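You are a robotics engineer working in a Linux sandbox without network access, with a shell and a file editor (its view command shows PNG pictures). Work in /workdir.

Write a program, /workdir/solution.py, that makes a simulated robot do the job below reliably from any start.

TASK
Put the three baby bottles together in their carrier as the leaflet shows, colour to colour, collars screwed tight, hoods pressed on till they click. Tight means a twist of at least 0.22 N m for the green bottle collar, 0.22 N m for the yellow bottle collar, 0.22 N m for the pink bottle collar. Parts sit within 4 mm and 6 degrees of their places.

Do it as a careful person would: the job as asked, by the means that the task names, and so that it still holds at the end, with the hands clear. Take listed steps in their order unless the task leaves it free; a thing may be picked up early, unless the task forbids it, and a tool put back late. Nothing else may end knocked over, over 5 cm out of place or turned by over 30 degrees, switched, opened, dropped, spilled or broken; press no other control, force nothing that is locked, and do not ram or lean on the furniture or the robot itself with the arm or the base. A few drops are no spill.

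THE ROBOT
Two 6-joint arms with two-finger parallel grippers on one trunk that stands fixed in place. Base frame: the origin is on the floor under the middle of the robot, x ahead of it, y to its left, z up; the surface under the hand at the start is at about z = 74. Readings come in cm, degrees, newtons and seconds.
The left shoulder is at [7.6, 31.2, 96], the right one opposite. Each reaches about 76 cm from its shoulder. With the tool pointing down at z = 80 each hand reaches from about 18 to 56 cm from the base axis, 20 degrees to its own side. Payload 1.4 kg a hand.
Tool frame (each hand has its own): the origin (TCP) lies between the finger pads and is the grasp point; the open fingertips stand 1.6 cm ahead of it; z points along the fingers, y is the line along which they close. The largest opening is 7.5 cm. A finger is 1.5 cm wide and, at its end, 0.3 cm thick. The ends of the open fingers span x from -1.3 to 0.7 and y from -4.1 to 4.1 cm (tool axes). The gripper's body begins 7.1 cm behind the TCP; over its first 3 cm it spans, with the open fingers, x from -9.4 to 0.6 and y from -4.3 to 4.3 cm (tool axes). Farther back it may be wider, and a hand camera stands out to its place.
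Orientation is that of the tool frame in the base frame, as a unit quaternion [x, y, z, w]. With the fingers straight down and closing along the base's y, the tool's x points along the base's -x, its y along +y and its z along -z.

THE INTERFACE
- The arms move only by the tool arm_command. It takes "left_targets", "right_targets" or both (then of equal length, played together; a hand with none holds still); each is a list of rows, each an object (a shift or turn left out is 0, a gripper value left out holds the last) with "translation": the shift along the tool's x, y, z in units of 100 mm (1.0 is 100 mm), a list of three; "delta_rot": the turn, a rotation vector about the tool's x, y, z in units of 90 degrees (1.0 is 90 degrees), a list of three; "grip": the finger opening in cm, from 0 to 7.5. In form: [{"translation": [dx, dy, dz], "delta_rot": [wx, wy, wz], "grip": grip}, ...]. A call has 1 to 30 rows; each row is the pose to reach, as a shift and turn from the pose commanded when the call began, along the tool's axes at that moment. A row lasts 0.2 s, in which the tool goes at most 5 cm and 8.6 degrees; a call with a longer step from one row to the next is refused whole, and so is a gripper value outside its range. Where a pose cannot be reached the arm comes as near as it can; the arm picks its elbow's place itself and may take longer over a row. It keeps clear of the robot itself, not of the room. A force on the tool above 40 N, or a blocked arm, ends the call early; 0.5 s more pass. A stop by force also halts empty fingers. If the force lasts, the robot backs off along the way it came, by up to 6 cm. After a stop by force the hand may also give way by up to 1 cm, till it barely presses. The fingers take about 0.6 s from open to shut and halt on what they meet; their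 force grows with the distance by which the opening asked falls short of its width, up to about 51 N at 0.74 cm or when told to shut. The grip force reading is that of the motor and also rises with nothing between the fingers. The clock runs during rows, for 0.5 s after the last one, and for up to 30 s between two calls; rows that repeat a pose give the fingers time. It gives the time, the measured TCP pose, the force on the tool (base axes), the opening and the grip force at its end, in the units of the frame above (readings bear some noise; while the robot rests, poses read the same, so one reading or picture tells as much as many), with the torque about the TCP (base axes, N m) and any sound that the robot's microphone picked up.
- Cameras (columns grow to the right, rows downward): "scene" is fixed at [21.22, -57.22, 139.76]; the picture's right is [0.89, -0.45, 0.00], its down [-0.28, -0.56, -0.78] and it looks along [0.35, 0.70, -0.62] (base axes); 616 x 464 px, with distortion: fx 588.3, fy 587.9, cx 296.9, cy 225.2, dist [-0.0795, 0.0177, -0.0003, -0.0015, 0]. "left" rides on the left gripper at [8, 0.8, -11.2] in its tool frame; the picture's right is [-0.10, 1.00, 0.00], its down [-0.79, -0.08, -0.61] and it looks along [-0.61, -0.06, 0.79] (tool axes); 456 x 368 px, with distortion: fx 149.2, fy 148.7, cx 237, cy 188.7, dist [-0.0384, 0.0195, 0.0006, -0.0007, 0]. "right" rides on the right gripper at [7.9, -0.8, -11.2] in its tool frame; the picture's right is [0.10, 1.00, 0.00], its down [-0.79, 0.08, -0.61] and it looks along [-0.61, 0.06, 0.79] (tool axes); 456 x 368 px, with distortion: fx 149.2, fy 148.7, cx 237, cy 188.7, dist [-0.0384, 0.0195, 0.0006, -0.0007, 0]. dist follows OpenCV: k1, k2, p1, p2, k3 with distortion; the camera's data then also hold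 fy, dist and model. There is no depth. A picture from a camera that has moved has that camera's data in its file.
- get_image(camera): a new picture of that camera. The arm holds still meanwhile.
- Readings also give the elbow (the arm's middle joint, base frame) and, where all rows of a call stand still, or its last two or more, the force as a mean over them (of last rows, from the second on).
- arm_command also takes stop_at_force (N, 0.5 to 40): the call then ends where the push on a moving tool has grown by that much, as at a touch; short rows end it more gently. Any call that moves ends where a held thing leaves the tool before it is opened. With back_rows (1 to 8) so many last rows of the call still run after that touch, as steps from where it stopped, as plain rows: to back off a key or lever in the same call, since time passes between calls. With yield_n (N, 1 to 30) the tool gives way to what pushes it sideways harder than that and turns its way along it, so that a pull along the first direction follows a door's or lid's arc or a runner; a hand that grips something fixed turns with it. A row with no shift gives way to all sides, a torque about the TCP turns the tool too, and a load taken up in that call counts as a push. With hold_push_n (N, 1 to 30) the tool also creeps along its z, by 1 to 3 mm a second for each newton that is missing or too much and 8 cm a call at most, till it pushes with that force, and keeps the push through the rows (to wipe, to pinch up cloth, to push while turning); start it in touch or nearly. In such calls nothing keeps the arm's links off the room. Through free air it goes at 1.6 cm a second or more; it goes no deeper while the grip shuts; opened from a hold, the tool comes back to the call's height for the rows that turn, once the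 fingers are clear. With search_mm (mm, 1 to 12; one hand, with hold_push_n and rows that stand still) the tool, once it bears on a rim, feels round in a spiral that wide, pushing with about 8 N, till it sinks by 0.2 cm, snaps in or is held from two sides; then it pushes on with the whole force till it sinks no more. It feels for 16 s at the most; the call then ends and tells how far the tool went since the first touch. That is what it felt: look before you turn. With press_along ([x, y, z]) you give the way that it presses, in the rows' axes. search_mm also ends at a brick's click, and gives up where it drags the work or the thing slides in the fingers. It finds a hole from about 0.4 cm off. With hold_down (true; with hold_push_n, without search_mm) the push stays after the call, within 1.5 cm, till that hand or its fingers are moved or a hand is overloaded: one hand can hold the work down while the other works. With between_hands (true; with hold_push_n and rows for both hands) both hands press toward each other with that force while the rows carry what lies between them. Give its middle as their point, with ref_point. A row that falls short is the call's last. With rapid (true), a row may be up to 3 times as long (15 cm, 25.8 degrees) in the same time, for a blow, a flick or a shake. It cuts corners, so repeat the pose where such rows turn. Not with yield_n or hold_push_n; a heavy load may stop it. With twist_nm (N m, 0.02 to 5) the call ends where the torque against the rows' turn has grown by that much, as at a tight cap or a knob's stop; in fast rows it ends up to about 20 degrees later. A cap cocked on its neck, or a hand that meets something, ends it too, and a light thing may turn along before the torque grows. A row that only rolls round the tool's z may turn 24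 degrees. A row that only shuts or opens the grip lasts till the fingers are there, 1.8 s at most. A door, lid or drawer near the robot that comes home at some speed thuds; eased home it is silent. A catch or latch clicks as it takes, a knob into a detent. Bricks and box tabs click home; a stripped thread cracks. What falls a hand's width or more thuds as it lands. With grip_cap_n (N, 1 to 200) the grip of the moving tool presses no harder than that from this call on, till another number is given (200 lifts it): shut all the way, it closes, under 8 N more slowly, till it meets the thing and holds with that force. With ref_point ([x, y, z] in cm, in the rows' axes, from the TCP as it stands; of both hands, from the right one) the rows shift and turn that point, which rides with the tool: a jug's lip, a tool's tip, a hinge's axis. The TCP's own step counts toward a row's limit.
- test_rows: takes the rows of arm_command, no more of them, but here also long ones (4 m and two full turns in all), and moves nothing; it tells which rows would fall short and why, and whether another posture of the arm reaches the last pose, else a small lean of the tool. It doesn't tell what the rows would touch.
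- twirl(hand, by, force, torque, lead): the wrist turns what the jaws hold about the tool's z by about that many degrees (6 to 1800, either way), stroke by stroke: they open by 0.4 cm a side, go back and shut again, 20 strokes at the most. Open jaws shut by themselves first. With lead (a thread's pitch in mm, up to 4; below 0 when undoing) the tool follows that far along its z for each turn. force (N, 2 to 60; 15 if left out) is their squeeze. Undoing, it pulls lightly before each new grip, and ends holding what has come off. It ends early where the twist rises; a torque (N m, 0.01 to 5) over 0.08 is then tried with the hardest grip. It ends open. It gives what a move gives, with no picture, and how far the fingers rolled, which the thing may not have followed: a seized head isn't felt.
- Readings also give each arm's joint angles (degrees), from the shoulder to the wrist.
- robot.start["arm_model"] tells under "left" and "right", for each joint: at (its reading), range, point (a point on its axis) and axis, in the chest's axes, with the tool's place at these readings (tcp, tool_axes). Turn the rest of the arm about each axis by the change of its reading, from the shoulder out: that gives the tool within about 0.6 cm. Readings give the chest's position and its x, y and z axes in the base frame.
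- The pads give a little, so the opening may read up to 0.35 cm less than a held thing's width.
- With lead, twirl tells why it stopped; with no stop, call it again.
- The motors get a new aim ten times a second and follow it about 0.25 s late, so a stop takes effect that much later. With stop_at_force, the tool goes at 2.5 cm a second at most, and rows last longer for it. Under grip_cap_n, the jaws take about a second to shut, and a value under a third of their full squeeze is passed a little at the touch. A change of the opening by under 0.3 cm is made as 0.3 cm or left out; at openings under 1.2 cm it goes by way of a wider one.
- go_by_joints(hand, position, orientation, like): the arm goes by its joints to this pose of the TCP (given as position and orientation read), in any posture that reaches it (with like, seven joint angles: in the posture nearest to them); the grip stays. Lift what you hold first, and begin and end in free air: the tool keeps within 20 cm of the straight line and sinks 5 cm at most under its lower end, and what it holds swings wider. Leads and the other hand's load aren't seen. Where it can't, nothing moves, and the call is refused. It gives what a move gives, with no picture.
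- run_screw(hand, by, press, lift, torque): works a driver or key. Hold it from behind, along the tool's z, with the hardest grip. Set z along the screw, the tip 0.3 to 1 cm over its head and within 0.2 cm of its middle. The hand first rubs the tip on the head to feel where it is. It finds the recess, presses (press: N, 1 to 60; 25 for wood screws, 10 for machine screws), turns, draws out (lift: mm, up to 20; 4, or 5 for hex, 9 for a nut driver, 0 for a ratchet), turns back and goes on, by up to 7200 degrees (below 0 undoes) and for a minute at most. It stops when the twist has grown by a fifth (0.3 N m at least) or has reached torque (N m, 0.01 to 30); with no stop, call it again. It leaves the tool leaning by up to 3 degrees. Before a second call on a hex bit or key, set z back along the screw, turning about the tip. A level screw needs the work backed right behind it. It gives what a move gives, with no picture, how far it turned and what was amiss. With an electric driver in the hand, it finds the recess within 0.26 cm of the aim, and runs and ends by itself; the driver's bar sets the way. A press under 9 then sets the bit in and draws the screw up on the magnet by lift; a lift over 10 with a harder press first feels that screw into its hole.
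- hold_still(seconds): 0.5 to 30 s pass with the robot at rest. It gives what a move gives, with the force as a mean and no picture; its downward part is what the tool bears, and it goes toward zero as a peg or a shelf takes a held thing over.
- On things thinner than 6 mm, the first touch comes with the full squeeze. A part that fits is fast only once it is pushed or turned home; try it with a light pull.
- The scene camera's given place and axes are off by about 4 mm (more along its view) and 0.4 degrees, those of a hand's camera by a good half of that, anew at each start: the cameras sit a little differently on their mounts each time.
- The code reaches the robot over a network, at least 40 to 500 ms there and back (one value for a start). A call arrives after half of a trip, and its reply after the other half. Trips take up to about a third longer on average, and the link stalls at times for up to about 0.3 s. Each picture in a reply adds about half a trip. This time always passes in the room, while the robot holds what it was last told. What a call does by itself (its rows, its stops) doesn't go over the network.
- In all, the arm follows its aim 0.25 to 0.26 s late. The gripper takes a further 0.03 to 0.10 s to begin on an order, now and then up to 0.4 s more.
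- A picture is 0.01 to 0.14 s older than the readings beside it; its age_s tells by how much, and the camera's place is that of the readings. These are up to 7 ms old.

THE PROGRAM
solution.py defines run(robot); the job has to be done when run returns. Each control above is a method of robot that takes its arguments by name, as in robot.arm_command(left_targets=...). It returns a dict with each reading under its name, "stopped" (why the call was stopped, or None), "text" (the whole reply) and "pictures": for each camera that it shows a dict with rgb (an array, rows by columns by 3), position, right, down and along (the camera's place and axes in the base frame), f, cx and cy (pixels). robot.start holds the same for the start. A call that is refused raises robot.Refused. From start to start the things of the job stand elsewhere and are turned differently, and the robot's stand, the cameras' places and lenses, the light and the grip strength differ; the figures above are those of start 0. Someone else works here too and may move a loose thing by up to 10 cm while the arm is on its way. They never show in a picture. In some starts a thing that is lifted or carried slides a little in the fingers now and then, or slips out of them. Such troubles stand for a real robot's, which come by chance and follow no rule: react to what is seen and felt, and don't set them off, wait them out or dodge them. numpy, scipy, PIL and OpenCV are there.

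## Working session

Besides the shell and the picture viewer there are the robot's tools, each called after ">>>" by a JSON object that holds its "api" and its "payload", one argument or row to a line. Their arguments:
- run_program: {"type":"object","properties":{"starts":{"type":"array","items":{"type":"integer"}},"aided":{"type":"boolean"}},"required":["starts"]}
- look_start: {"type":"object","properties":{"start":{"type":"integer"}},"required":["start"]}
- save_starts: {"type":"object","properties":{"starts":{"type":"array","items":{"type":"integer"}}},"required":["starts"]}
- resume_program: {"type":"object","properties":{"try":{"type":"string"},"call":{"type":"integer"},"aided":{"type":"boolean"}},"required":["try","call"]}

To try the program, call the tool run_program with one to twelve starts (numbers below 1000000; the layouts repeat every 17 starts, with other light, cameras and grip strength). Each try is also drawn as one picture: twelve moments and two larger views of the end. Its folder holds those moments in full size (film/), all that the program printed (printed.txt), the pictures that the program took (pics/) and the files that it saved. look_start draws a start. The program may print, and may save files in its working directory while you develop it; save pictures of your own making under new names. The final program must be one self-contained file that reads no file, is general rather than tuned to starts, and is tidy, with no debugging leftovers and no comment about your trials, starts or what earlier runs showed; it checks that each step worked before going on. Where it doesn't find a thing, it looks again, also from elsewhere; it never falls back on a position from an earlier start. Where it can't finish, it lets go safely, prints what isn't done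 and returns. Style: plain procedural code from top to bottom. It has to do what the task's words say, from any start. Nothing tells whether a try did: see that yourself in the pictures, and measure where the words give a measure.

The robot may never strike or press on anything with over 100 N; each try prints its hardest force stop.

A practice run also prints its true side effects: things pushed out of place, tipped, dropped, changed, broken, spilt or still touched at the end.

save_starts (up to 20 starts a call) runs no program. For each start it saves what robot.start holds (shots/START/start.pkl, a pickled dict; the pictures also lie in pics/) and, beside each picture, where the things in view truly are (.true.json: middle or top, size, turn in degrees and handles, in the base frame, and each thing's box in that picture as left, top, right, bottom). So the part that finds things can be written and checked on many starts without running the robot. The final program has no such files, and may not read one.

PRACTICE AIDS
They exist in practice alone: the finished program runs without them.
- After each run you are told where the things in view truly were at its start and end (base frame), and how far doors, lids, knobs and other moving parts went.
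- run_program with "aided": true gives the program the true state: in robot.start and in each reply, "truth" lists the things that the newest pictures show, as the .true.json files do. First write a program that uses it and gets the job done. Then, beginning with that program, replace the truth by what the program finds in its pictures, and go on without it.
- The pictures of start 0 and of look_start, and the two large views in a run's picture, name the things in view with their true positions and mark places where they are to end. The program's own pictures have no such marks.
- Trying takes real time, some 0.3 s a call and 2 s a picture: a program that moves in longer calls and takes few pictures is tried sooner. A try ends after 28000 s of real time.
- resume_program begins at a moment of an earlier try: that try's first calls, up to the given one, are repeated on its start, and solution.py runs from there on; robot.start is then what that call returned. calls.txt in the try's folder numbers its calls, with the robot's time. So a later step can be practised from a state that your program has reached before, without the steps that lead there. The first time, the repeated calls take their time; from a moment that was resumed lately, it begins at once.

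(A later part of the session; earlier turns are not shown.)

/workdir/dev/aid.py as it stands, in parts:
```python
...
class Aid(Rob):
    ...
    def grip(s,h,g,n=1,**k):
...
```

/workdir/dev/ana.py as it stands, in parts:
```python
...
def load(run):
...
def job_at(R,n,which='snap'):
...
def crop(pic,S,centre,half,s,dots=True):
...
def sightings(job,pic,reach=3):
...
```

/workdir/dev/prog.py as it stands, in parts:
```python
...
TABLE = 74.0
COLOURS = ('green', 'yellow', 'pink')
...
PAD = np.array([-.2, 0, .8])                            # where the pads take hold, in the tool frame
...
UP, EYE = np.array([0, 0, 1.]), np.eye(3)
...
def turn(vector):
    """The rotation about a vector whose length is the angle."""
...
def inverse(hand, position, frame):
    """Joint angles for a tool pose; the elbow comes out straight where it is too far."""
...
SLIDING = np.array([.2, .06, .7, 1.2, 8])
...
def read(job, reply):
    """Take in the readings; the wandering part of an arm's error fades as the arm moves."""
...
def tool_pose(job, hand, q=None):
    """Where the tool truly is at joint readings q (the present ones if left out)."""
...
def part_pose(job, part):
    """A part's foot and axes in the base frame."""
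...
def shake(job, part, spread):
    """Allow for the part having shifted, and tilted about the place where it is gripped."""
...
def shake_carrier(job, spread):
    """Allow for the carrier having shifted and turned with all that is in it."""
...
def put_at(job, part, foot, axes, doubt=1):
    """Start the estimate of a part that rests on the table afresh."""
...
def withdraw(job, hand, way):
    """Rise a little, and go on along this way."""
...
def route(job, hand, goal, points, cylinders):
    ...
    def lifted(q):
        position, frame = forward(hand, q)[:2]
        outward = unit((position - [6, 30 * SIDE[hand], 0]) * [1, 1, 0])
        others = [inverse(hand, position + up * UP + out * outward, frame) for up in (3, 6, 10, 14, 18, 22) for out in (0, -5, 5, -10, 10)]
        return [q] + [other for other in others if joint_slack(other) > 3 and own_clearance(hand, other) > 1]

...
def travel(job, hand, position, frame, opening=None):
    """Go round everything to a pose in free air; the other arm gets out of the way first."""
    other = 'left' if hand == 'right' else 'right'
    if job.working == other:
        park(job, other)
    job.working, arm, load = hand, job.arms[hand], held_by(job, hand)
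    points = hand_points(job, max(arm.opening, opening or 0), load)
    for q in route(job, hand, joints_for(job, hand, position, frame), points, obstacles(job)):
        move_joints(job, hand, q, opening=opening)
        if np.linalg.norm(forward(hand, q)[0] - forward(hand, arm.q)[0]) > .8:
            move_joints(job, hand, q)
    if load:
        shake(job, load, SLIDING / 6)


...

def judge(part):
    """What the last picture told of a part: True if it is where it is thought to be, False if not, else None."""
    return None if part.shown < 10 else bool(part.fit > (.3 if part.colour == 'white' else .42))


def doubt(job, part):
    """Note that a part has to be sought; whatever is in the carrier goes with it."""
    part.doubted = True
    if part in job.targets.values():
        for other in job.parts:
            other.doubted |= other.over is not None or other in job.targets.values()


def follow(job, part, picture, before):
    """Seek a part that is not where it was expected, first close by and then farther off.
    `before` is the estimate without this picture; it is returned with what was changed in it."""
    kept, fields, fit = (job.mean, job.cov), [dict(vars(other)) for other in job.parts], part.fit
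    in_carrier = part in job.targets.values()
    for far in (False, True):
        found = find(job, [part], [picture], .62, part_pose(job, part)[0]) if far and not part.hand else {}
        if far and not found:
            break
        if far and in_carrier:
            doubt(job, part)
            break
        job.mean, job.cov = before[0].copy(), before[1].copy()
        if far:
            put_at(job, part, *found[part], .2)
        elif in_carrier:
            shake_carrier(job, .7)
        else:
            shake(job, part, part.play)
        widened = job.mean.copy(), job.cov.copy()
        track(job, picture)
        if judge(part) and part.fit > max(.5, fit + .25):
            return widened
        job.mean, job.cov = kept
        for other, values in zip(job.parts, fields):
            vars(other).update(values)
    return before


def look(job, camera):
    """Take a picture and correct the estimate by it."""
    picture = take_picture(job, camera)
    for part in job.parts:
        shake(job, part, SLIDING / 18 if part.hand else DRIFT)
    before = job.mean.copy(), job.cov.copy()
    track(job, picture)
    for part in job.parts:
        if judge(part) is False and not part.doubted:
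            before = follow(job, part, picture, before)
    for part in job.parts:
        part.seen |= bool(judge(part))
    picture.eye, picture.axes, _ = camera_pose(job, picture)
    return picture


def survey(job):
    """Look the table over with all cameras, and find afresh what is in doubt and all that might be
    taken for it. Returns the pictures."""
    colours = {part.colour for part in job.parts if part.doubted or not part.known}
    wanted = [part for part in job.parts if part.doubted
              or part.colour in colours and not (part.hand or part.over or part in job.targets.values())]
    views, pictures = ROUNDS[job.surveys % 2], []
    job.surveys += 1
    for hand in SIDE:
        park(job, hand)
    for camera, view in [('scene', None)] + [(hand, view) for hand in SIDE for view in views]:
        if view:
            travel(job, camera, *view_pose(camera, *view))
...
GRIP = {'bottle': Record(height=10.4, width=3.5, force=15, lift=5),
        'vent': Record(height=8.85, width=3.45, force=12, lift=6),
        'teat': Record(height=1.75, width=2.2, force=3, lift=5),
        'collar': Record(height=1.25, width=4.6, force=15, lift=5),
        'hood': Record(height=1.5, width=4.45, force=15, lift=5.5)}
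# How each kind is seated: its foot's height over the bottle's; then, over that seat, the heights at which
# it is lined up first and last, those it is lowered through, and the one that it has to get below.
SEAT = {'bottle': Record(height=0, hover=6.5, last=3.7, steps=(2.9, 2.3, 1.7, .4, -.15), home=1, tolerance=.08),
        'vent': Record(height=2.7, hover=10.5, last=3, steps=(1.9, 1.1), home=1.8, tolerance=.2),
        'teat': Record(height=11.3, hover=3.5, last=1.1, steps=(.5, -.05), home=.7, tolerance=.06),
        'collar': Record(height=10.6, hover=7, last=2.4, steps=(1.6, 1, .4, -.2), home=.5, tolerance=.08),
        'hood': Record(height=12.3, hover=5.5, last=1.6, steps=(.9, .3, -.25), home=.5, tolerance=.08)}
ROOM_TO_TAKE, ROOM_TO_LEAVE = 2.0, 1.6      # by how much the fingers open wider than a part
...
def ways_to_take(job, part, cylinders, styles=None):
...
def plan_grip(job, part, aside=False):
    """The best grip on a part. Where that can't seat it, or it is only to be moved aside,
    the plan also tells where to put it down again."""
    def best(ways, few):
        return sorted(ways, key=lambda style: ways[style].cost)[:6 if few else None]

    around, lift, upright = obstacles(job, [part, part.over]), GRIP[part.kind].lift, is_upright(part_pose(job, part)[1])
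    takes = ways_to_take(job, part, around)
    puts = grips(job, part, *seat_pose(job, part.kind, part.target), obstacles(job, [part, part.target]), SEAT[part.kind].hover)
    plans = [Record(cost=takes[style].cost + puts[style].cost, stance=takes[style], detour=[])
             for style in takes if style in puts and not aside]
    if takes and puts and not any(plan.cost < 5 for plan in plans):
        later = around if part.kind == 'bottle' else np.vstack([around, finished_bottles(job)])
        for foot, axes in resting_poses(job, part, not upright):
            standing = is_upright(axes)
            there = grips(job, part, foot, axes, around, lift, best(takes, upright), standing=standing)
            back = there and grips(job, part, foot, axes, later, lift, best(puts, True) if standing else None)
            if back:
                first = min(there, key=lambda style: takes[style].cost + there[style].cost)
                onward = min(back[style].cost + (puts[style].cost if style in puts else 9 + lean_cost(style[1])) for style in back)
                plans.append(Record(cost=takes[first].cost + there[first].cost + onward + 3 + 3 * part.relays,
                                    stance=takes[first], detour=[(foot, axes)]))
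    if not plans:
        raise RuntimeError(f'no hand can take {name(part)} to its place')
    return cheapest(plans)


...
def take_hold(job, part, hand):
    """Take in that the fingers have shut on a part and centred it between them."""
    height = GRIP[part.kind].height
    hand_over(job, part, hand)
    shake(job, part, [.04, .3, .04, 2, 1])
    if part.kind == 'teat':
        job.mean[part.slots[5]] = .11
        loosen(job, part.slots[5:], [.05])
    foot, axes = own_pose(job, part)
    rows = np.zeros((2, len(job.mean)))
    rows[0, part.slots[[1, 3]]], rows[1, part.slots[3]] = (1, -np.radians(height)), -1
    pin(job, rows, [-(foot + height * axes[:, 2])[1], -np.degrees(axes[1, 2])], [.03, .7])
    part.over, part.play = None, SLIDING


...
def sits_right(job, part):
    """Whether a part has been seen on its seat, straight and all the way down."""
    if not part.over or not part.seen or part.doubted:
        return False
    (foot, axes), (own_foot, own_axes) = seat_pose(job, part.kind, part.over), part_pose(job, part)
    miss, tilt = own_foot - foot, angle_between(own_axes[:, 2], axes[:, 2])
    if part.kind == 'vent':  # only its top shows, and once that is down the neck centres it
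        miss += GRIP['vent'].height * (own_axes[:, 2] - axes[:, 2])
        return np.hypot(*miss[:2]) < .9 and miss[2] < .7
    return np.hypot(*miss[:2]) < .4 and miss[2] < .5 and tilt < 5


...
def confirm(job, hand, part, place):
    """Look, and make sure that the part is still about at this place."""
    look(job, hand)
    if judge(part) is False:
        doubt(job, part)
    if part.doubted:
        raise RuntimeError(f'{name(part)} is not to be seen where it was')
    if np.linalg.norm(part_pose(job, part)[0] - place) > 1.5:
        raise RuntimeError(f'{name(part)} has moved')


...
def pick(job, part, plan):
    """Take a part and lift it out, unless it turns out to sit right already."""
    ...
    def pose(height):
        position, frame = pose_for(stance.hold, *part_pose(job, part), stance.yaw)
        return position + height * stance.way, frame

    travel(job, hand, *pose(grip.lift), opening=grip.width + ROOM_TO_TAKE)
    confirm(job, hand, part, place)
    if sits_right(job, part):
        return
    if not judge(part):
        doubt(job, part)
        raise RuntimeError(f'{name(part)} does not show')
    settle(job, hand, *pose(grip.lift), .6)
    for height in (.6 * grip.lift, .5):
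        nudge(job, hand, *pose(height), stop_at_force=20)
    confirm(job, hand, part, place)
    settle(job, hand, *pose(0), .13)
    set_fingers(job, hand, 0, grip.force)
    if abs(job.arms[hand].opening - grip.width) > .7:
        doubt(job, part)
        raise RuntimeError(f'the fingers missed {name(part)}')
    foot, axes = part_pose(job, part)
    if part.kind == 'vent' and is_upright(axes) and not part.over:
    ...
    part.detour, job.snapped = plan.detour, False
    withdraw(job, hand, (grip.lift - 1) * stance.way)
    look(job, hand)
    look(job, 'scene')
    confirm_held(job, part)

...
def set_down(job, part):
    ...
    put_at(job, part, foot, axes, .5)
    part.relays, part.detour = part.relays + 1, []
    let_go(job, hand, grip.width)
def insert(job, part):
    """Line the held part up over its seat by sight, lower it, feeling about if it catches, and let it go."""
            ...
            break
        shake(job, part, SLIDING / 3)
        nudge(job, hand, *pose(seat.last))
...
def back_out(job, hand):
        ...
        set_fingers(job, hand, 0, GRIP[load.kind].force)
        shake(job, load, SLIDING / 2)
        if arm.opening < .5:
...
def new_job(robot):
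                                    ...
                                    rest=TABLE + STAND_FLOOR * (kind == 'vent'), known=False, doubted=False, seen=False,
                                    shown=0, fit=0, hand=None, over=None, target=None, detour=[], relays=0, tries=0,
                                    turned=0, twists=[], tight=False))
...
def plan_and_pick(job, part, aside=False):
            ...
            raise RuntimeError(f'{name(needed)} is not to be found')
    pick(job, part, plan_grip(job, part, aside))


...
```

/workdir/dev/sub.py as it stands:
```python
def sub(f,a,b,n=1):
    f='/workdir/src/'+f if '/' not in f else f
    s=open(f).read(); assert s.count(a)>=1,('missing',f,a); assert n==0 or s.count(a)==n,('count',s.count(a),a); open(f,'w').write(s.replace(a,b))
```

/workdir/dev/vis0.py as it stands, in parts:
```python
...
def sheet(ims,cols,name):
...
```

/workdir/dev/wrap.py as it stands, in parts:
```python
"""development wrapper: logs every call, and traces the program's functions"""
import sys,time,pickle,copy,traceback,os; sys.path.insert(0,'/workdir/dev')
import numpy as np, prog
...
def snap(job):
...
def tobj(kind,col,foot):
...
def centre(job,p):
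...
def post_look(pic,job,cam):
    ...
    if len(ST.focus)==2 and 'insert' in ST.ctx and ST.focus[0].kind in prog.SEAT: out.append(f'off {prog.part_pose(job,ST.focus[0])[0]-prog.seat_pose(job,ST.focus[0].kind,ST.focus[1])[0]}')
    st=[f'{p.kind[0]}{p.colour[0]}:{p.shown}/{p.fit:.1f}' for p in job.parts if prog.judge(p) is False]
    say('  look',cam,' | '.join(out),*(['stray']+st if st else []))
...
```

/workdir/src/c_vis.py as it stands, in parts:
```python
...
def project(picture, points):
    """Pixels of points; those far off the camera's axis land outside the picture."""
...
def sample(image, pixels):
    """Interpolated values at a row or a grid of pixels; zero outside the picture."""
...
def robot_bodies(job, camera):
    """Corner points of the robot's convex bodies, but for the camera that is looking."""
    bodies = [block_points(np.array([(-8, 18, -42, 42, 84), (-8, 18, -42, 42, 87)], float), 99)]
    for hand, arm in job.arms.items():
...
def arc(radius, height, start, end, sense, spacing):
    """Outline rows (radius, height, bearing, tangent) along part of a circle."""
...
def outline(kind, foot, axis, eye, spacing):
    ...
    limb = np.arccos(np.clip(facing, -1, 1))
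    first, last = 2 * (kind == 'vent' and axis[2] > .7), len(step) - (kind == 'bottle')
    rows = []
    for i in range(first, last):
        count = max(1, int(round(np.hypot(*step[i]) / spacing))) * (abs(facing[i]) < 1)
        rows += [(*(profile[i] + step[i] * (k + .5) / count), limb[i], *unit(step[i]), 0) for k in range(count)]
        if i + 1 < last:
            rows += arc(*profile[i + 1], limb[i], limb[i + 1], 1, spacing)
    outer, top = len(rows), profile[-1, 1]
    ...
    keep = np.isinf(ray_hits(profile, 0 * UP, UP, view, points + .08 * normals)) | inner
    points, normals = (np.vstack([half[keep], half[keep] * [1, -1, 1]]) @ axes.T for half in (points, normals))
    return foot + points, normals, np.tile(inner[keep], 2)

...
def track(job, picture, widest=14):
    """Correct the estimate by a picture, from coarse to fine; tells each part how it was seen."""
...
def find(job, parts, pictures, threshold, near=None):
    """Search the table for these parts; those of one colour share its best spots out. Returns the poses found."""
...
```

View /workdir/view/a.png

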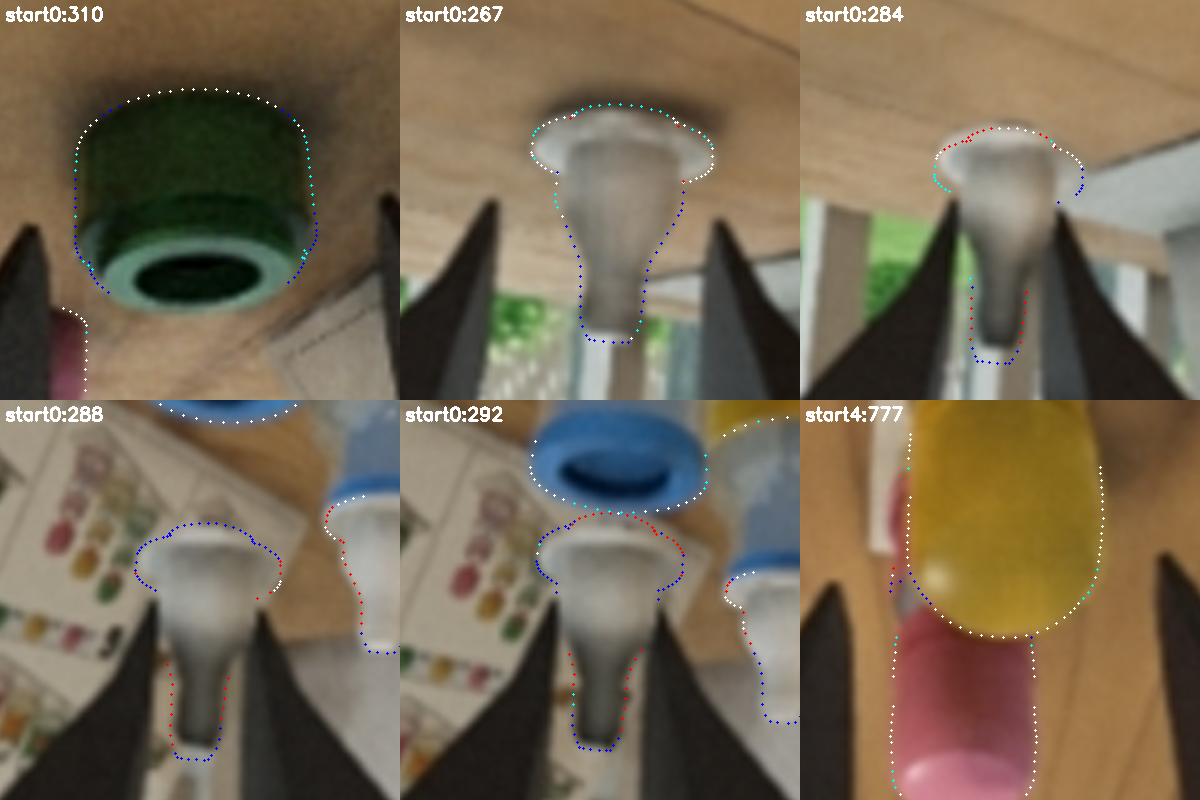

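```bash
cd /workdir; cat > /tmp/e.py <<'E'
import sys; sys.path.insert(0,'/workdir/dev')
from sub import sub
f='c_vis.py'
sub(f,"[(-8, 18, -42, 42, 84), (-8, 18, -42, 42, 87)]","[(-8, 15.5, -42, 42, 84), (-8, 15.5, -42, 42, 87)]")
sub(f,"""    first, last = 2 * (kind == 'vent' and axis[2] > .7), len(step) - (kind == 'bottle')
    rows = []
    for i in range(first, last):
""","""    rows, last = [], len(step) - (kind == 'bottle')
    for i in range(last):
""")
sub(f,"rows += arc(*profile[i + 1], limb[i], limb[i + 1], 1, spacing)","rows += arc(*profile[i + 1], limb[i], limb[i + 1], 1, min(spacing, profile[i + 1, 0] / 3))")
sub(f,"""| inner
    points, normals = (np""","""| inner
    if kind == 'vent' and axis[2] > .7:  # low down, the stand hides it
        keep &= foot[2] + height > TABLE + 6.2
    points, normals = (np""")
f='f_look.py'
s=open('/workdir/src/'+f).read()
a=s.index('def judge'); b=s.index('def doubt'); c=s.index('def follow'); d=s.index('def look')
s=s[:a]+'''def fits(part, bar):
    """Whether enough of a part's outline was to be seen in the last picture, and this share of it matched."""
    return part.shown >= 10 and part.fit >= bar


def misfits(part, bar):
    return part.shown >= 10 and part.fit < bar


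'''+s[b:c]+'''def swing(job, part, angle):
    """Turn a held part in the fingers, about the line along which they close."""
    pivot, rotation = part.origin + GRIP[part.kind].height * part.frame[:, 2], turn([0, angle, 0])
    part.origin, part.frame = pivot + rotation @ (part.origin - pivot), rotation @ part.frame


def follow(job, part, picture, before):
    """Seek a part that is not where it was expected, first close by and then farther off.
    `before` is the estimate without this picture; it is returned with what was changed in it."""
    kept, fields, fit = (job.mean, job.cov), [dict(vars(other)) for other in job.parts], part.fit
    in_carrier, place = part in job.targets.values(), part_pose(job, part)[0]
    if in_carrier and any(fits(target, .6) for target in job.targets.values()):
        return before
    for guess in (0, 30, -30, 60, -60) if part.hand and part.kind != 'teat' else (0, 'afar')[:1 + (not part.hand)]:
        if guess == 'afar':
            pose = find(job, [part], [picture], .62, place).get(part)
            if pose and in_carrier and np.linalg.norm(pose[0] - place) > 1.5:
                doubt(job, part)
            if not pose or in_carrier:
                break
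        job.mean, job.cov = before[0].copy(), before[1].copy()
        if guess == 'afar':
            put_at(job, part, *pose, .2)
        elif in_carrier:
            shake_carrier(job, .7)
        else:
            swing(job, part, guess)
            shake(job, part, part.play)
        widened = job.mean.copy(), job.cov.copy()
        track(job, picture)
        if fits(part, max(.5, fit + .25)):
            return widened
        job.mean, job.cov = kept
        for other, values in zip(job.parts, fields):
            vars(other).update(values)
    return before


'''+s[d:]
open('/workdir/src/'+f,'w').write(s)
sub(f,"SLIDING / 18 if part.hand","part.play / 18 if part.hand")
sub(f,"if judge(part) is False and not part.doubted:","if misfits(part, .7 if part.hand and part.kind == 'vent' else .42) and not part.doubted:")
sub(f,"part.seen |= bool(judge(part))","part.seen |= fits(part, .3)")
sub(f,"colours = {part.colour for part in job.parts if part.doubted or not part.known}","colours = {part.colour for part in job.parts if part.doubted} & set(COLOURS)")
sub(f,"""if part.doubted
              or part.colour""","""if part.doubted or not part.known
              or part.colour""")
f='e_move.py'
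sub(f,"shake(job, load, SLIDING / 6)","shake(job, load, load.play / 6)")
sub(f,"""        others = [inverse(hand, position + up * UP + out * outward, frame) for up in (3, 6, 10, 14, 18, 22) for out in (0, -5, 5, -10, 10)]
""","""        shifts = [out * outward for out in (0, -5, 5, -10, 10)] + [(ahead, 0, 0) for ahead in (3, 6)]
        others = [inverse(hand, position + up * UP + shift, frame) for up in (.5, 3, 6, 10, 14, 18, 22) for shift in shifts]
""")
f='h_task.py'
sub(f,"part.over, part.play = None, SLIDING","part.over, part.play = None, SLIDING * [1, 1, 1, 1, 2.5 if part.kind == 'vent' else 1]")
sub(f,"    if judge(part) is False:\n","    if misfits(part, .22):\n")
sub(f,"    if not judge(part):\n","    if not fits(part, 0):\n")
sub(f,"shake(job, part, SLIDING / 3)","shake(job, part, part.play / 3)")
sub(f,"shake(job, load, SLIDING / 2)","shake(job, load, load.play / 2)")
sub(f,"""    withdraw(job, hand, (grip.lift - 1) * stance.way)
""","""    withdraw(job, hand, (grip.lift - 1) * stance.way)
    shake(job, part, part.play / 5)
""")
sub(f,"and tilt < 5","and tilt < SEAT[part.kind].tilt")
sub(f,"""    pick(job, part, plan_grip(job, part, aside))
""","""    plan = plan_grip(job, part, aside)
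    part.styles_tried.append(plan.style)
    pick(job, part, plan)
""")
sub(f,"relays=0, tries=0,","relays=0, tries=0, styles_tried=[],")
sub(f,"part.relays, part.detour = part.relays + 1, []","part.relays, part.detour, part.styles_tried = part.relays + 1, [], []")
f='g_plan.py'
sub(f,"last=3, steps=(1.9, 1.1), home=1.8, tolerance=.2)","last=9.2, steps=(8.3, 7.5, 5, 2.6, 1.1), home=1.8, tolerance=.2)")
sub(f,"home=1, tolerance=.08)","home=1, tolerance=.08, tilt=5)")
sub(f,"tolerance=.06)","tolerance=.06, tilt=5)")
sub(f,".4, -.2), home=.5, tolerance=.08)",".4, -.2), home=.5, tolerance=.08, tilt=7)")
sub(f,"-.25), home=.5, tolerance=.08)","-.25), home=.5, tolerance=.08, tilt=9)")
sub(f,"""# it is lined up first and last, those it is lowered through, and the one that it has to get below.
""","""# it is lined up first and last, those it is lowered through, and the one that it has to get below;
# how closely it is lined up, and by how much it may seem to lean once it is let go.
""")
sub(f,"""    takes = ways_to_take(job, part, around)
""","""    takes = ways_to_take(job, part, around)
    for (hand, lean), stance in takes.items():  # what has failed is not tried again at once
        stance.cost += 1.5 * sum(hand == tried[0] and abs(lean - tried[1]) < 8 for tried in part.styles_tried)
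""")
sub(f,"stance=takes[style], detour=[])","style=style, stance=takes[style], detour=[])")
sub(f,"stance=takes[first], detour","style=first, stance=takes[first], detour")
E
python3 /tmp/e.py; sed -i 's/if prog.judge(p) is False/if prog.misfits(p,.42)/' dev/wrap.py; sh mk.sh; python3 dev/lint.py dev/prog.py | grep -v "unused local"
cat > /tmp/a.py <<'E'
import sys; sys.path.insert(0,'/workdir/dev')
from ana import *
import wrap
ims=[]
for run,ns in (('036_start1',(131,135,138,194,198,202,228,232,265,272)),('036_start13',(128,133)),('036_start0',())):
  R=load(run)
  for n in ns:
    if n not in R.snap: continue
    job,l=job_at(R,n); v=[p for p in job.parts if p.hand]
    if not v or v[0].kind!='vent': continue
    v=v[0]; v.play=SLIDING*[1,1,1,1,2.5]; shake(job,v,v.play/5); pic=look(job,l['call'][1]['camera']); wrap.ST.truth=l['truth']
    c,tl=wrap.centre(job,v); t=wrap.tobj('vent','blue',c); print(n,v.shown,round(v.fit,2),'tilt',round(tl,1),t[1],'e',c-t[0])
    S=sightings(job,pic); p,F=tool_pose(job,v.hand); im=crop(pic,S,p+F@PAD+[0,0,-4],80,2); cv2.putText(im,str(n),(5,20),0,.6,(255,255,255),2); ims.append(im)
vis0.sheet(ims,4,'view/a.png')
E
python3 /tmp/a.py
```

```text
unused globals []
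fields never read ['inner', 'normals', 'points', 'scale', 'score']
longest line 165 lines 1733
131 62 1.0 tilt 4.7 5 e [0.02 0.49 0.02]
135 90 0.97 tilt 1.7 3 e [0.32 0.47 0.02]
138 93 0.98 tilt 47.5 47 e [0.8  0.04 0.34]
194 78 0.99 tilt 4.0 4 e [0.05 0.58 0.04]
198 76 0.7 tilt 12.1 6 e [ 2.12 -1.63 -2.27]
202 94 0.71 tilt 49.7 47 e [ 0.26  0.47 -0.  ]
228 90 0.7 tilt 33.0 37 e [0.03 0.5  0.2 ]
232 76 0.65 tilt 66.8 62 e [-0.36  1.06  0.42]
265 101 0.31 tilt 14.3 146 e [ 0.87 -0.15 -5.94]
272 95 0.7 tilt 49.2 70 e [0.49 0.38 1.36]
128 93 0.42 tilt 2.7 3 e [ 0.85 -0.31 -0.11]
133 45 0.77 tilt 0.3 1 e [ 0.9  -0.38 -0.15]
```

View /workdir/view/a.png

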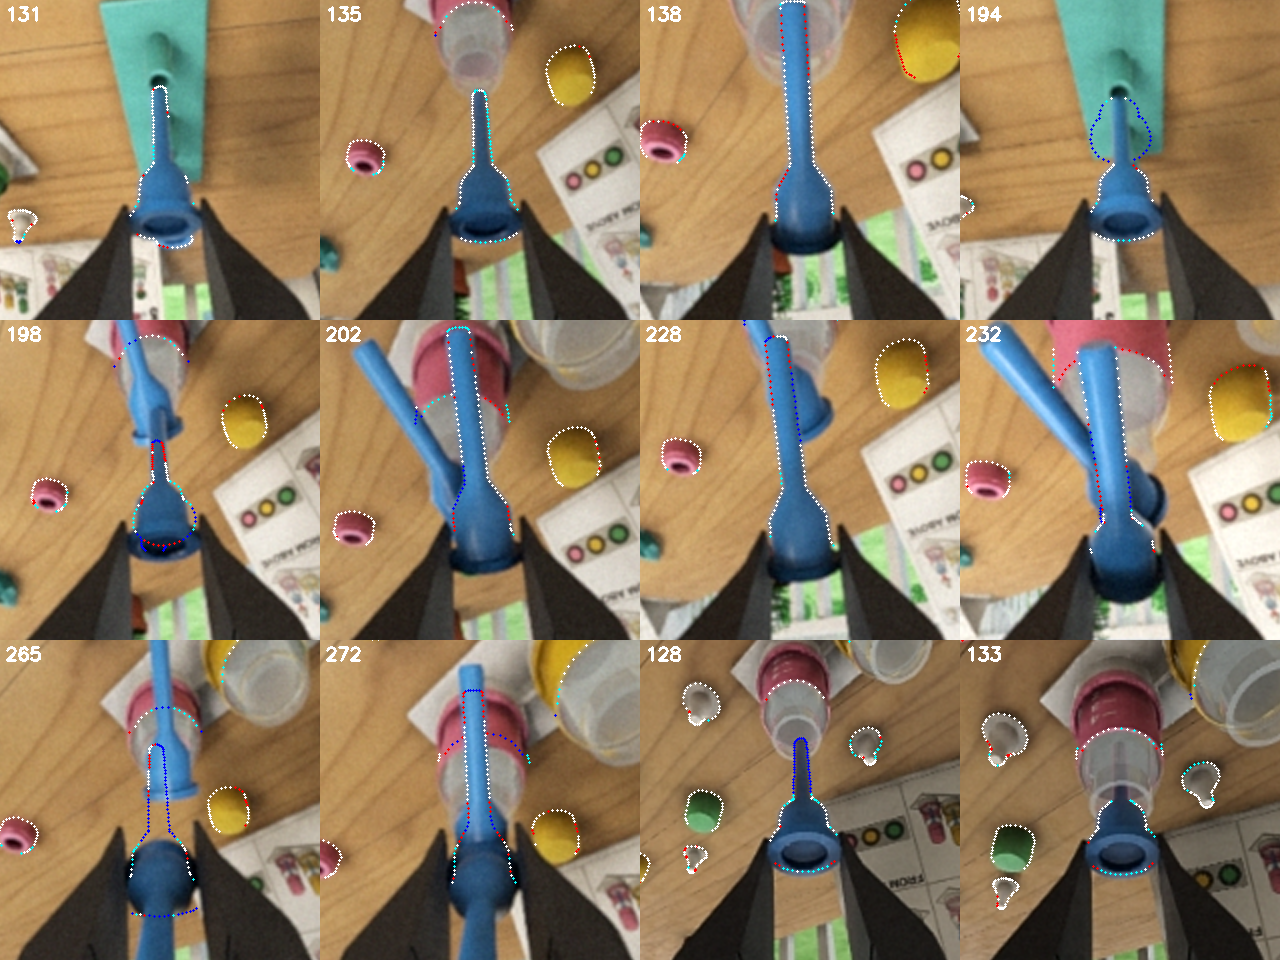

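```bash
cd /workdir; cat > /tmp/a.py <<'E'
import sys; sys.path.insert(0,'/workdir/dev')
from ana import *
R=load('036_start1')
for n in (126,131,135,136,138):
    l=R.calls[n]; job=pickle.loads(R.after[n]['after']); p,F=tool_pose(job,'left'); print(n,'pad',p+F@PAD,'z',F[:,2],'y',F[:,1])
    for t in l['truth']:
        if ('vent' in t['name'] and abs(t['centre'][0]-p[0])<6 and abs(t['centre'][1]-p[1])<6) or (n>131 and 'pink sleeved' in t['name']): print('   ',{k:v for k,v in t.items()})
    v=[x for x in job.parts if x.hand]
    if v: f,a=part_pose(job,v[0]); print('    est foot',f,'axis',a[:,2],'bottle',part_pose(job,v[0].target)[0])
print([r for r in R.calls[137]['call'][1]['left_targets']][::3])
print(R.calls[137]['text'])
E
python3 /tmp/a.py | cut -c1-400
```

```text
126 pad [33.29 30.23 84.5 ] z [ 0.42  0.   -0.91] y [-0.01  1.    0.  ]
    {'name': 'vent tube', 'centre': [33.3, 29.8, 79.3], 'size': [3.5, 3.5, 9.0], 'yaw': -90.0, 'tilt': 0, 'foot_top_z': [74.8, 83.8]}
131 pad [33.38 30.27 89.73] z [ 0.43 -0.   -0.9 ] y [-0.01  1.   -0.01]
    {'name': 'vent tube', 'centre': [33.0, 29.8, 85.2], 'size': [3.5, 3.5, 9.0], 'yaw': -90.0, 'tilt': 5, 'foot_top_z': [80.6, 89.9]}
    est foot [33.16 30.16 80.72] axis [0.03 0.01 1.  ] bottle [44.06 -4.63 74.72]
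135 pad [44.1  -4.65 97.25] z [ 0.33 -0.32 -0.89] y [0.71 0.71 0.01]
    {'name': 'vent tube', 'centre': [43.7, -5.0, 92.8], 'size': [3.5, 3.5, 9.0], 'yaw': -135.0, 'tilt': 3, 'foot_top_z': [88.2, 97.4]}
    {'name': 'pink sleeved bottle', 'centre': [43.8, -5.1, 80.3], 'size': [5.4, 5.4, 11.2], 'yaw': 109.0, 'tilt': 0, 'foot_top_z': [74.7, 85.9]}
    est foot [43.95 -4.5  88.29] axis [ 0.02 -0.02  1.  ] bottle [44.06 -4.62 74.72]
136 pad [44.09 -4.65 97.25] z [ 0.33 -0.32 -0.89] y [0.71 0.71 0.01]
    {'name': 'vent tube', 'centre': [43.7, -5.0, 92.8], 'size': [3.5, 3.5, 9.0], 'yaw': -135.0, 'tilt': 3, 'foot_top_z': [88.2, 97.4]}
    {'name': 'pink sleeved bottle', 'centre': [43.8, -5.1, 80.3], 'size': [5.4, 5.4, 11.2], 'yaw': 109.0, 'tilt': 0, 'foot_top_z': [74.7, 85.9]}
    est foot [43.95 -4.5  88.3 ] axis [ 0.02 -0.02  1.  ] bottle [44.06 -4.63 74.72]
138 pad [47.05 -7.99 92.01] z [ 0.4  -0.44 -0.8 ] y [ 0.73  0.69 -0.01]
    {'name': 'vent tube', 'centre': [44.2, -5.7, 88.8], 'size': [3.5, 3.5, 9.0], 'yaw': -139.0, 'tilt': 47, 'foot_top_z': [84.4, 93.2]}
    {'name': 'pink sleeved bottle', 'centre': [43.4, -4.8, 80.6], 'size': [5.4, 5.4, 11.2], 'yaw': 108.0, 'tilt': 8, 'foot_top_z': [74.6, 86.6]}
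    est foot [47.61 -8.83 82.81] axis [-0.06  0.09  0.99] bottle [43.97 -4.5  74.73]
[{'translation': [0.015118227250841854, 0.0013668028601601901, 0.047333029861913185], 'delta_rot': [2.9157963061528175e-05, -0.0012368253003227875, -0.00016047886359207681]}, {'translation': [0.0673998075560452, 0.005134953520317663, 0.18689299937006673], 'delta_rot': [0.00011834486943440372, -0.004947215129889372, -0.0006406801793666307]}, {'translation': [0.12986964002307277, 0.00838587566211051
time_s: 240.1
left_position: [45.29, -7.51, 92.69]
left_orientation: [0.362, 0.87, -0.145, 0.302]
left_wrist_force: [6.4, -9.1, 5.2]
left_mean force: [7.02, -9.2, 5.75]
left_torque: [-0.05, -0.02, 0.04]
left_opening: 3.44
left_grip_force: 14.6
left_joint angles: [42.7, 36.2, 0.0, 74.8, 29.9, 86.5, -1.3]
left_elbow: [18.9, 18.09, 117.29]
right_position: [23.89, -43.28, 99.27]
right_orientation: [0.224, 0.974, 0.017, 0.024]
right_wrist_force: [0.7, 0.1, 0.5]
right_mean force: [0.12, -0.32, 0.18]
right_torque: [-0.04, -0.04, -0.01]
right_opening: 5.11
right_grip_force: 0.0
right_joint angles: [-36.6, -3.0, 0.0, 104.3, 76.9, 87.1, -10.8]
right_elbow: [6.51, -30.39, 122.4]
left joints allow a turn about the tool's z of: [120.0, -120.0]
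chest position: [0.02, -0.02, 96.02]
chest axes: [[1.0, 0.0, 0.0], [0.0, 1.0, 0.0001], [0.0, -0.0001, 1.0]]
```

```bash
cd /workdir; cat > /tmp/a.py <<'E'
import sys; sys.path.insert(0,'/workdir/dev')
from ana import *
import wrap
ims=[]
for run in ('036_start13','036_start0','036_start4'):
  R=load(run)
  for n in sorted(R.snap):
    job=pickle.loads(R.snap[n]['snap']); v=[p for p in job.parts if p.hand and p.kind=='vent']
    if not v or R.snap[n]['cam']=='scene' or part_pose(job,v[0])[0][2]<80.3: continue
    job,l=job_at(R,n); v=[p for p in job.parts if p.hand][0]; v.play=SLIDING*[1,1,1,1,2.5]; shake(job,v,v.play/5); pic=look(job,l['call'][1]['camera']); wrap.ST.truth=l['truth']
    c,tl=wrap.centre(job,v); t=wrap.tobj('vent','blue',c); f,a=part_pose(job,v)
    px=project(pic,f+np.outer([1,4,7],a[:,2])); rgb=sample(cv2.GaussianBlur(pic.image,(0,0),.6),px)
    print(run[4:],n,v.shown,round(v.fit,2),'tilt',round(tl,1),t[1],'e',c-t[0],'blue',sample(pic.maps['blue'],px),rgb.round().astype(int).tolist())
    S=sightings(job,pic); p,F=tool_pose(job,v.hand); im=crop(pic,S,p+F@PAD+[0,0,-4],50,2,False); cv2.putText(im,str(n),(5,20),0,.6,(255,255,255),2); ims.append(im)
vis0.sheet(ims,6,'view/a.png')
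E
python3 /tmp/a.py
```

```text
start13 123 82 0.93 tilt 2.8 4 e [ 0.68 -0.09  0.11] blue [1. 1. 1.] [[46, 88, 122], [43, 79, 114], [38, 87, 133]]
start13 128 93 0.42 tilt 2.7 3 e [ 0.85 -0.31 -0.11] blue [0.   0.28 1.  ] [[59, 63, 77], [43, 53, 68], [28, 56, 83]]
start13 133 45 0.77 tilt 0.3 1 e [ 0.9  -0.38 -0.15] blue [0. 0. 1.] [[110, 106, 106], [55, 56, 68], [25, 47, 73]]
start13 151 76 0.92 tilt 2.6 3 e [ 0.59 -0.15  0.21] blue [1. 1. 1.] [[44, 92, 117], [46, 92, 129], [43, 95, 147]]
start13 155 83 0.57 tilt 0.7 3 e [ 1.   -0.36  0.06] blue [0.  0.6 1. ] [[60, 68, 78], [51, 66, 83], [35, 75, 115]]
start13 159 39 1.0 tilt 0.8 1 e [ 0.94 -0.35 -0.05] blue [0.   0.04 1.  ] [[118, 117, 107], [50, 57, 63], [34, 67, 100]]
start13 180 79 0.91 tilt 0.5 1 e [ 0.65 -0.04  0.13] blue [1. 1. 1.] [[45, 94, 121], [42, 78, 103], [38, 86, 131]]
start13 184 75 0.72 tilt 2.7 1 e [ 1.   -0.32  0.11] blue [0.46 0.72 1.  ] [[51, 66, 73], [46, 61, 76], [31, 65, 99]]
start13 187 40 0.95 tilt 0.6 0 e [ 0.85 -0.25 -0.04] blue [0.   0.82 1.  ] [[91, 97, 92], [33, 55, 64], [29, 62, 96]]
start0 127 82 0.93 tilt 1.4 2 e [-0.34  1.21  0.22] blue [1. 1. 1.] [[43, 85, 107], [43, 76, 102], [39, 83, 126]]
start0 131 85 1.0 tilt 1.3 2 e [-0.07  1.03  0.11] blue [0.79 0.98 1.  ] [[69, 95, 122], [66, 95, 124], [43, 96, 142]]
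start0 134 40 1.0 tilt 0.6 1 e [-0.02  0.98  0.06] blue [0. 1. 1.] [[114, 122, 117], [50, 85, 109], [44, 96, 141]]
start0 157 81 1.0 tilt 2.8 3 e [-0.21  1.11  0.01] blue [1. 1. 1.] [[41, 85, 110], [42, 81, 111], [38, 78, 114]]
start0 161 76 0.75 tilt 5.9 2 e [ 0.37  0.92 -0.04] blue [0.3  0.86 1.  ] [[68, 84, 105], [56, 79, 104], [44, 94, 137]]
start0 165 36 0.97 tilt 2.5 3 e [ 0.31  0.84 -0.14] blue [0.   0.32 1.  ] [[129, 135, 129], [63, 78, 91], [46, 93, 133]]
start0 184 88 1.0 tilt 2.9 3 e [-0.27  1.17  0.07] blue [1. 1. 1.] [[35, 83, 115], [32, 63, 91], [29, 64, 98]]
start0 188 91 0.61 tilt 1.7 2 e [ 0.01  1.07 -0.07] blue [0.16 1.   1.  ] [[61, 74, 95], [46, 69, 92], [32, 71, 104]]
start0 192 46 0.89 tilt 1.4 1 e [-0.09  1.07  0.02] blue [0.   0.46 1.  ] [[127, 128, 129], [44, 58, 81], [30, 61, 90]]
start4 122 76 0.88 tilt 7.8 5 e [-1.   -0.44  0.14] blue [1. 1. 1.] [[43, 71, 83], [43, 66, 84], [37, 84, 121]]
start4 126 84 0.49 tilt 1.6 3 e [-0.74 -0.63  0.05] blue [0.   0.41 1.  ] [[74, 76, 86], [56, 67, 79], [34, 78, 114]]
start4 129 38 1.0 tilt 1.0 2 e [-0.73 -0.57  0.  ] blue [0.   0.01 1.  ] [[116, 112, 108], [62, 67, 78], [35, 73, 106]]
start4 148 72 0.94 tilt 3.6 4 e [-0.92 -0.37  0.12] blue [1. 1. 1.] [[41, 84, 102], [40, 70, 90], [37, 86, 123]]
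start4 152 81 0.69 tilt 1.0 3 e [-0.51 -0.6  -0.08] blue [0.46 0.79 1.  ] [[75, 90, 103], [55, 72, 88], [41, 94, 136]]
start4 156 40 1.0 tilt 0.2 1 e [-0.73 -0.56 -0.03] blue [0.   0.49 1.  ] [[108, 107, 97], [55, 67, 74], [37, 83, 120]]
start4 175 82 1.0 tilt 3.2 3 e [-0.82 -0.42  0.15] blue [1. 1. 1.] [[39, 77, 91], [38, 73, 95], [35, 84, 121]]
start4 179 81 1.0 tilt 2.7 3 e [-0.72 -0.38  0.07] blue [0.91 1.   1.  ] [[62, 83, 95], [55, 75, 95], [43, 98, 140]]
start4 183 39 1.0 tilt 1.7 1 e [-0.8  -0.43  0.06] blue [0. 1. 1.] [[106, 110, 102], [47, 71, 83], [43, 94, 133]]
```

View /workdir/view/a.png

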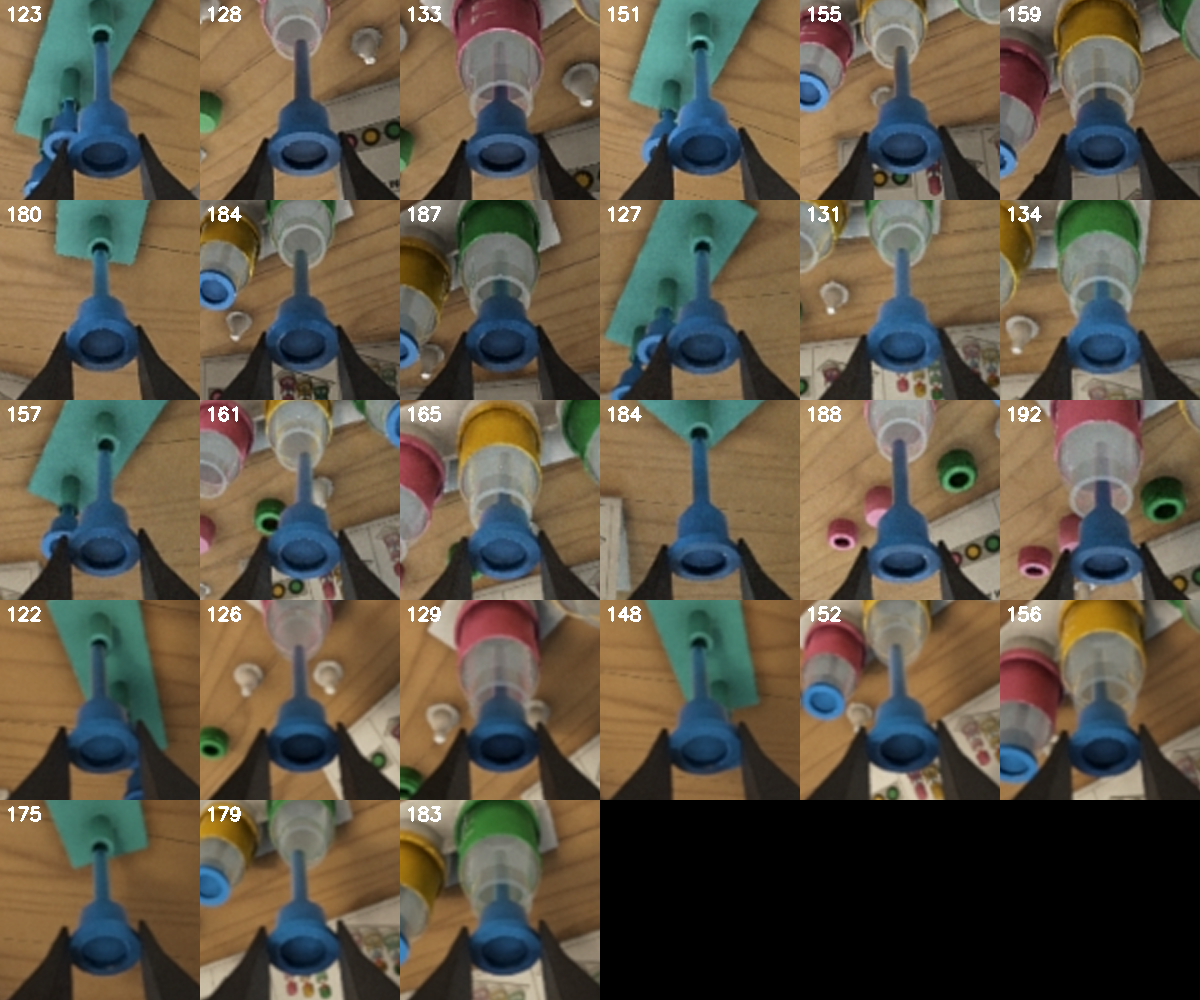

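```bash
cd /workdir && ls && ls src dev && cat mk.sh && wc -l src/*.py && cat solution.py
```

```text
dev
mk.sh
old
pics
runs
shots
solution.py
src
start0
trace.txt
view
dev:
__pycache__
aid.py
an1.py
ana.py
cal.pkl
cal.py
cal2.py
chk.py
chk2.py
finger.py
fits.py
gap.py
handv.py
held.py
kin.py
lint.py
mosaic.py
plan_test.py
plot.py
pnp.py
prof.py
prof2.py
prog.py
raw.py
replay.py
resid.py
resrep.py
rob.py
roomv.py
rp.sh
s1.py
selfc.py
selfc2.py
show.py
sol_dev.py
stiff.py
sub.py
survey_pics.py
sv.py
t.py
t1.py
tw.py
vf.py
vis0.py
vis1.py
vv.py
wrap.py

src:
a_head.py
b_est.py
c_vis.py
d_room.py
e_move.py
f_look.py
g_plan.py
h_task.py
cd /workdir; cat src/*.py > dev/prog.py
  167 src/a_head.py
  175 src/b_est.py
  363 src/c_vis.py
   94 src/d_room.py
  174 src/e_move.py
  110 src/f_look.py
  207 src/g_plan.py
  443 src/h_task.py
 1733 total
import sys; sys.path.insert(0,'/workdir/dev')
from wrap import run
```

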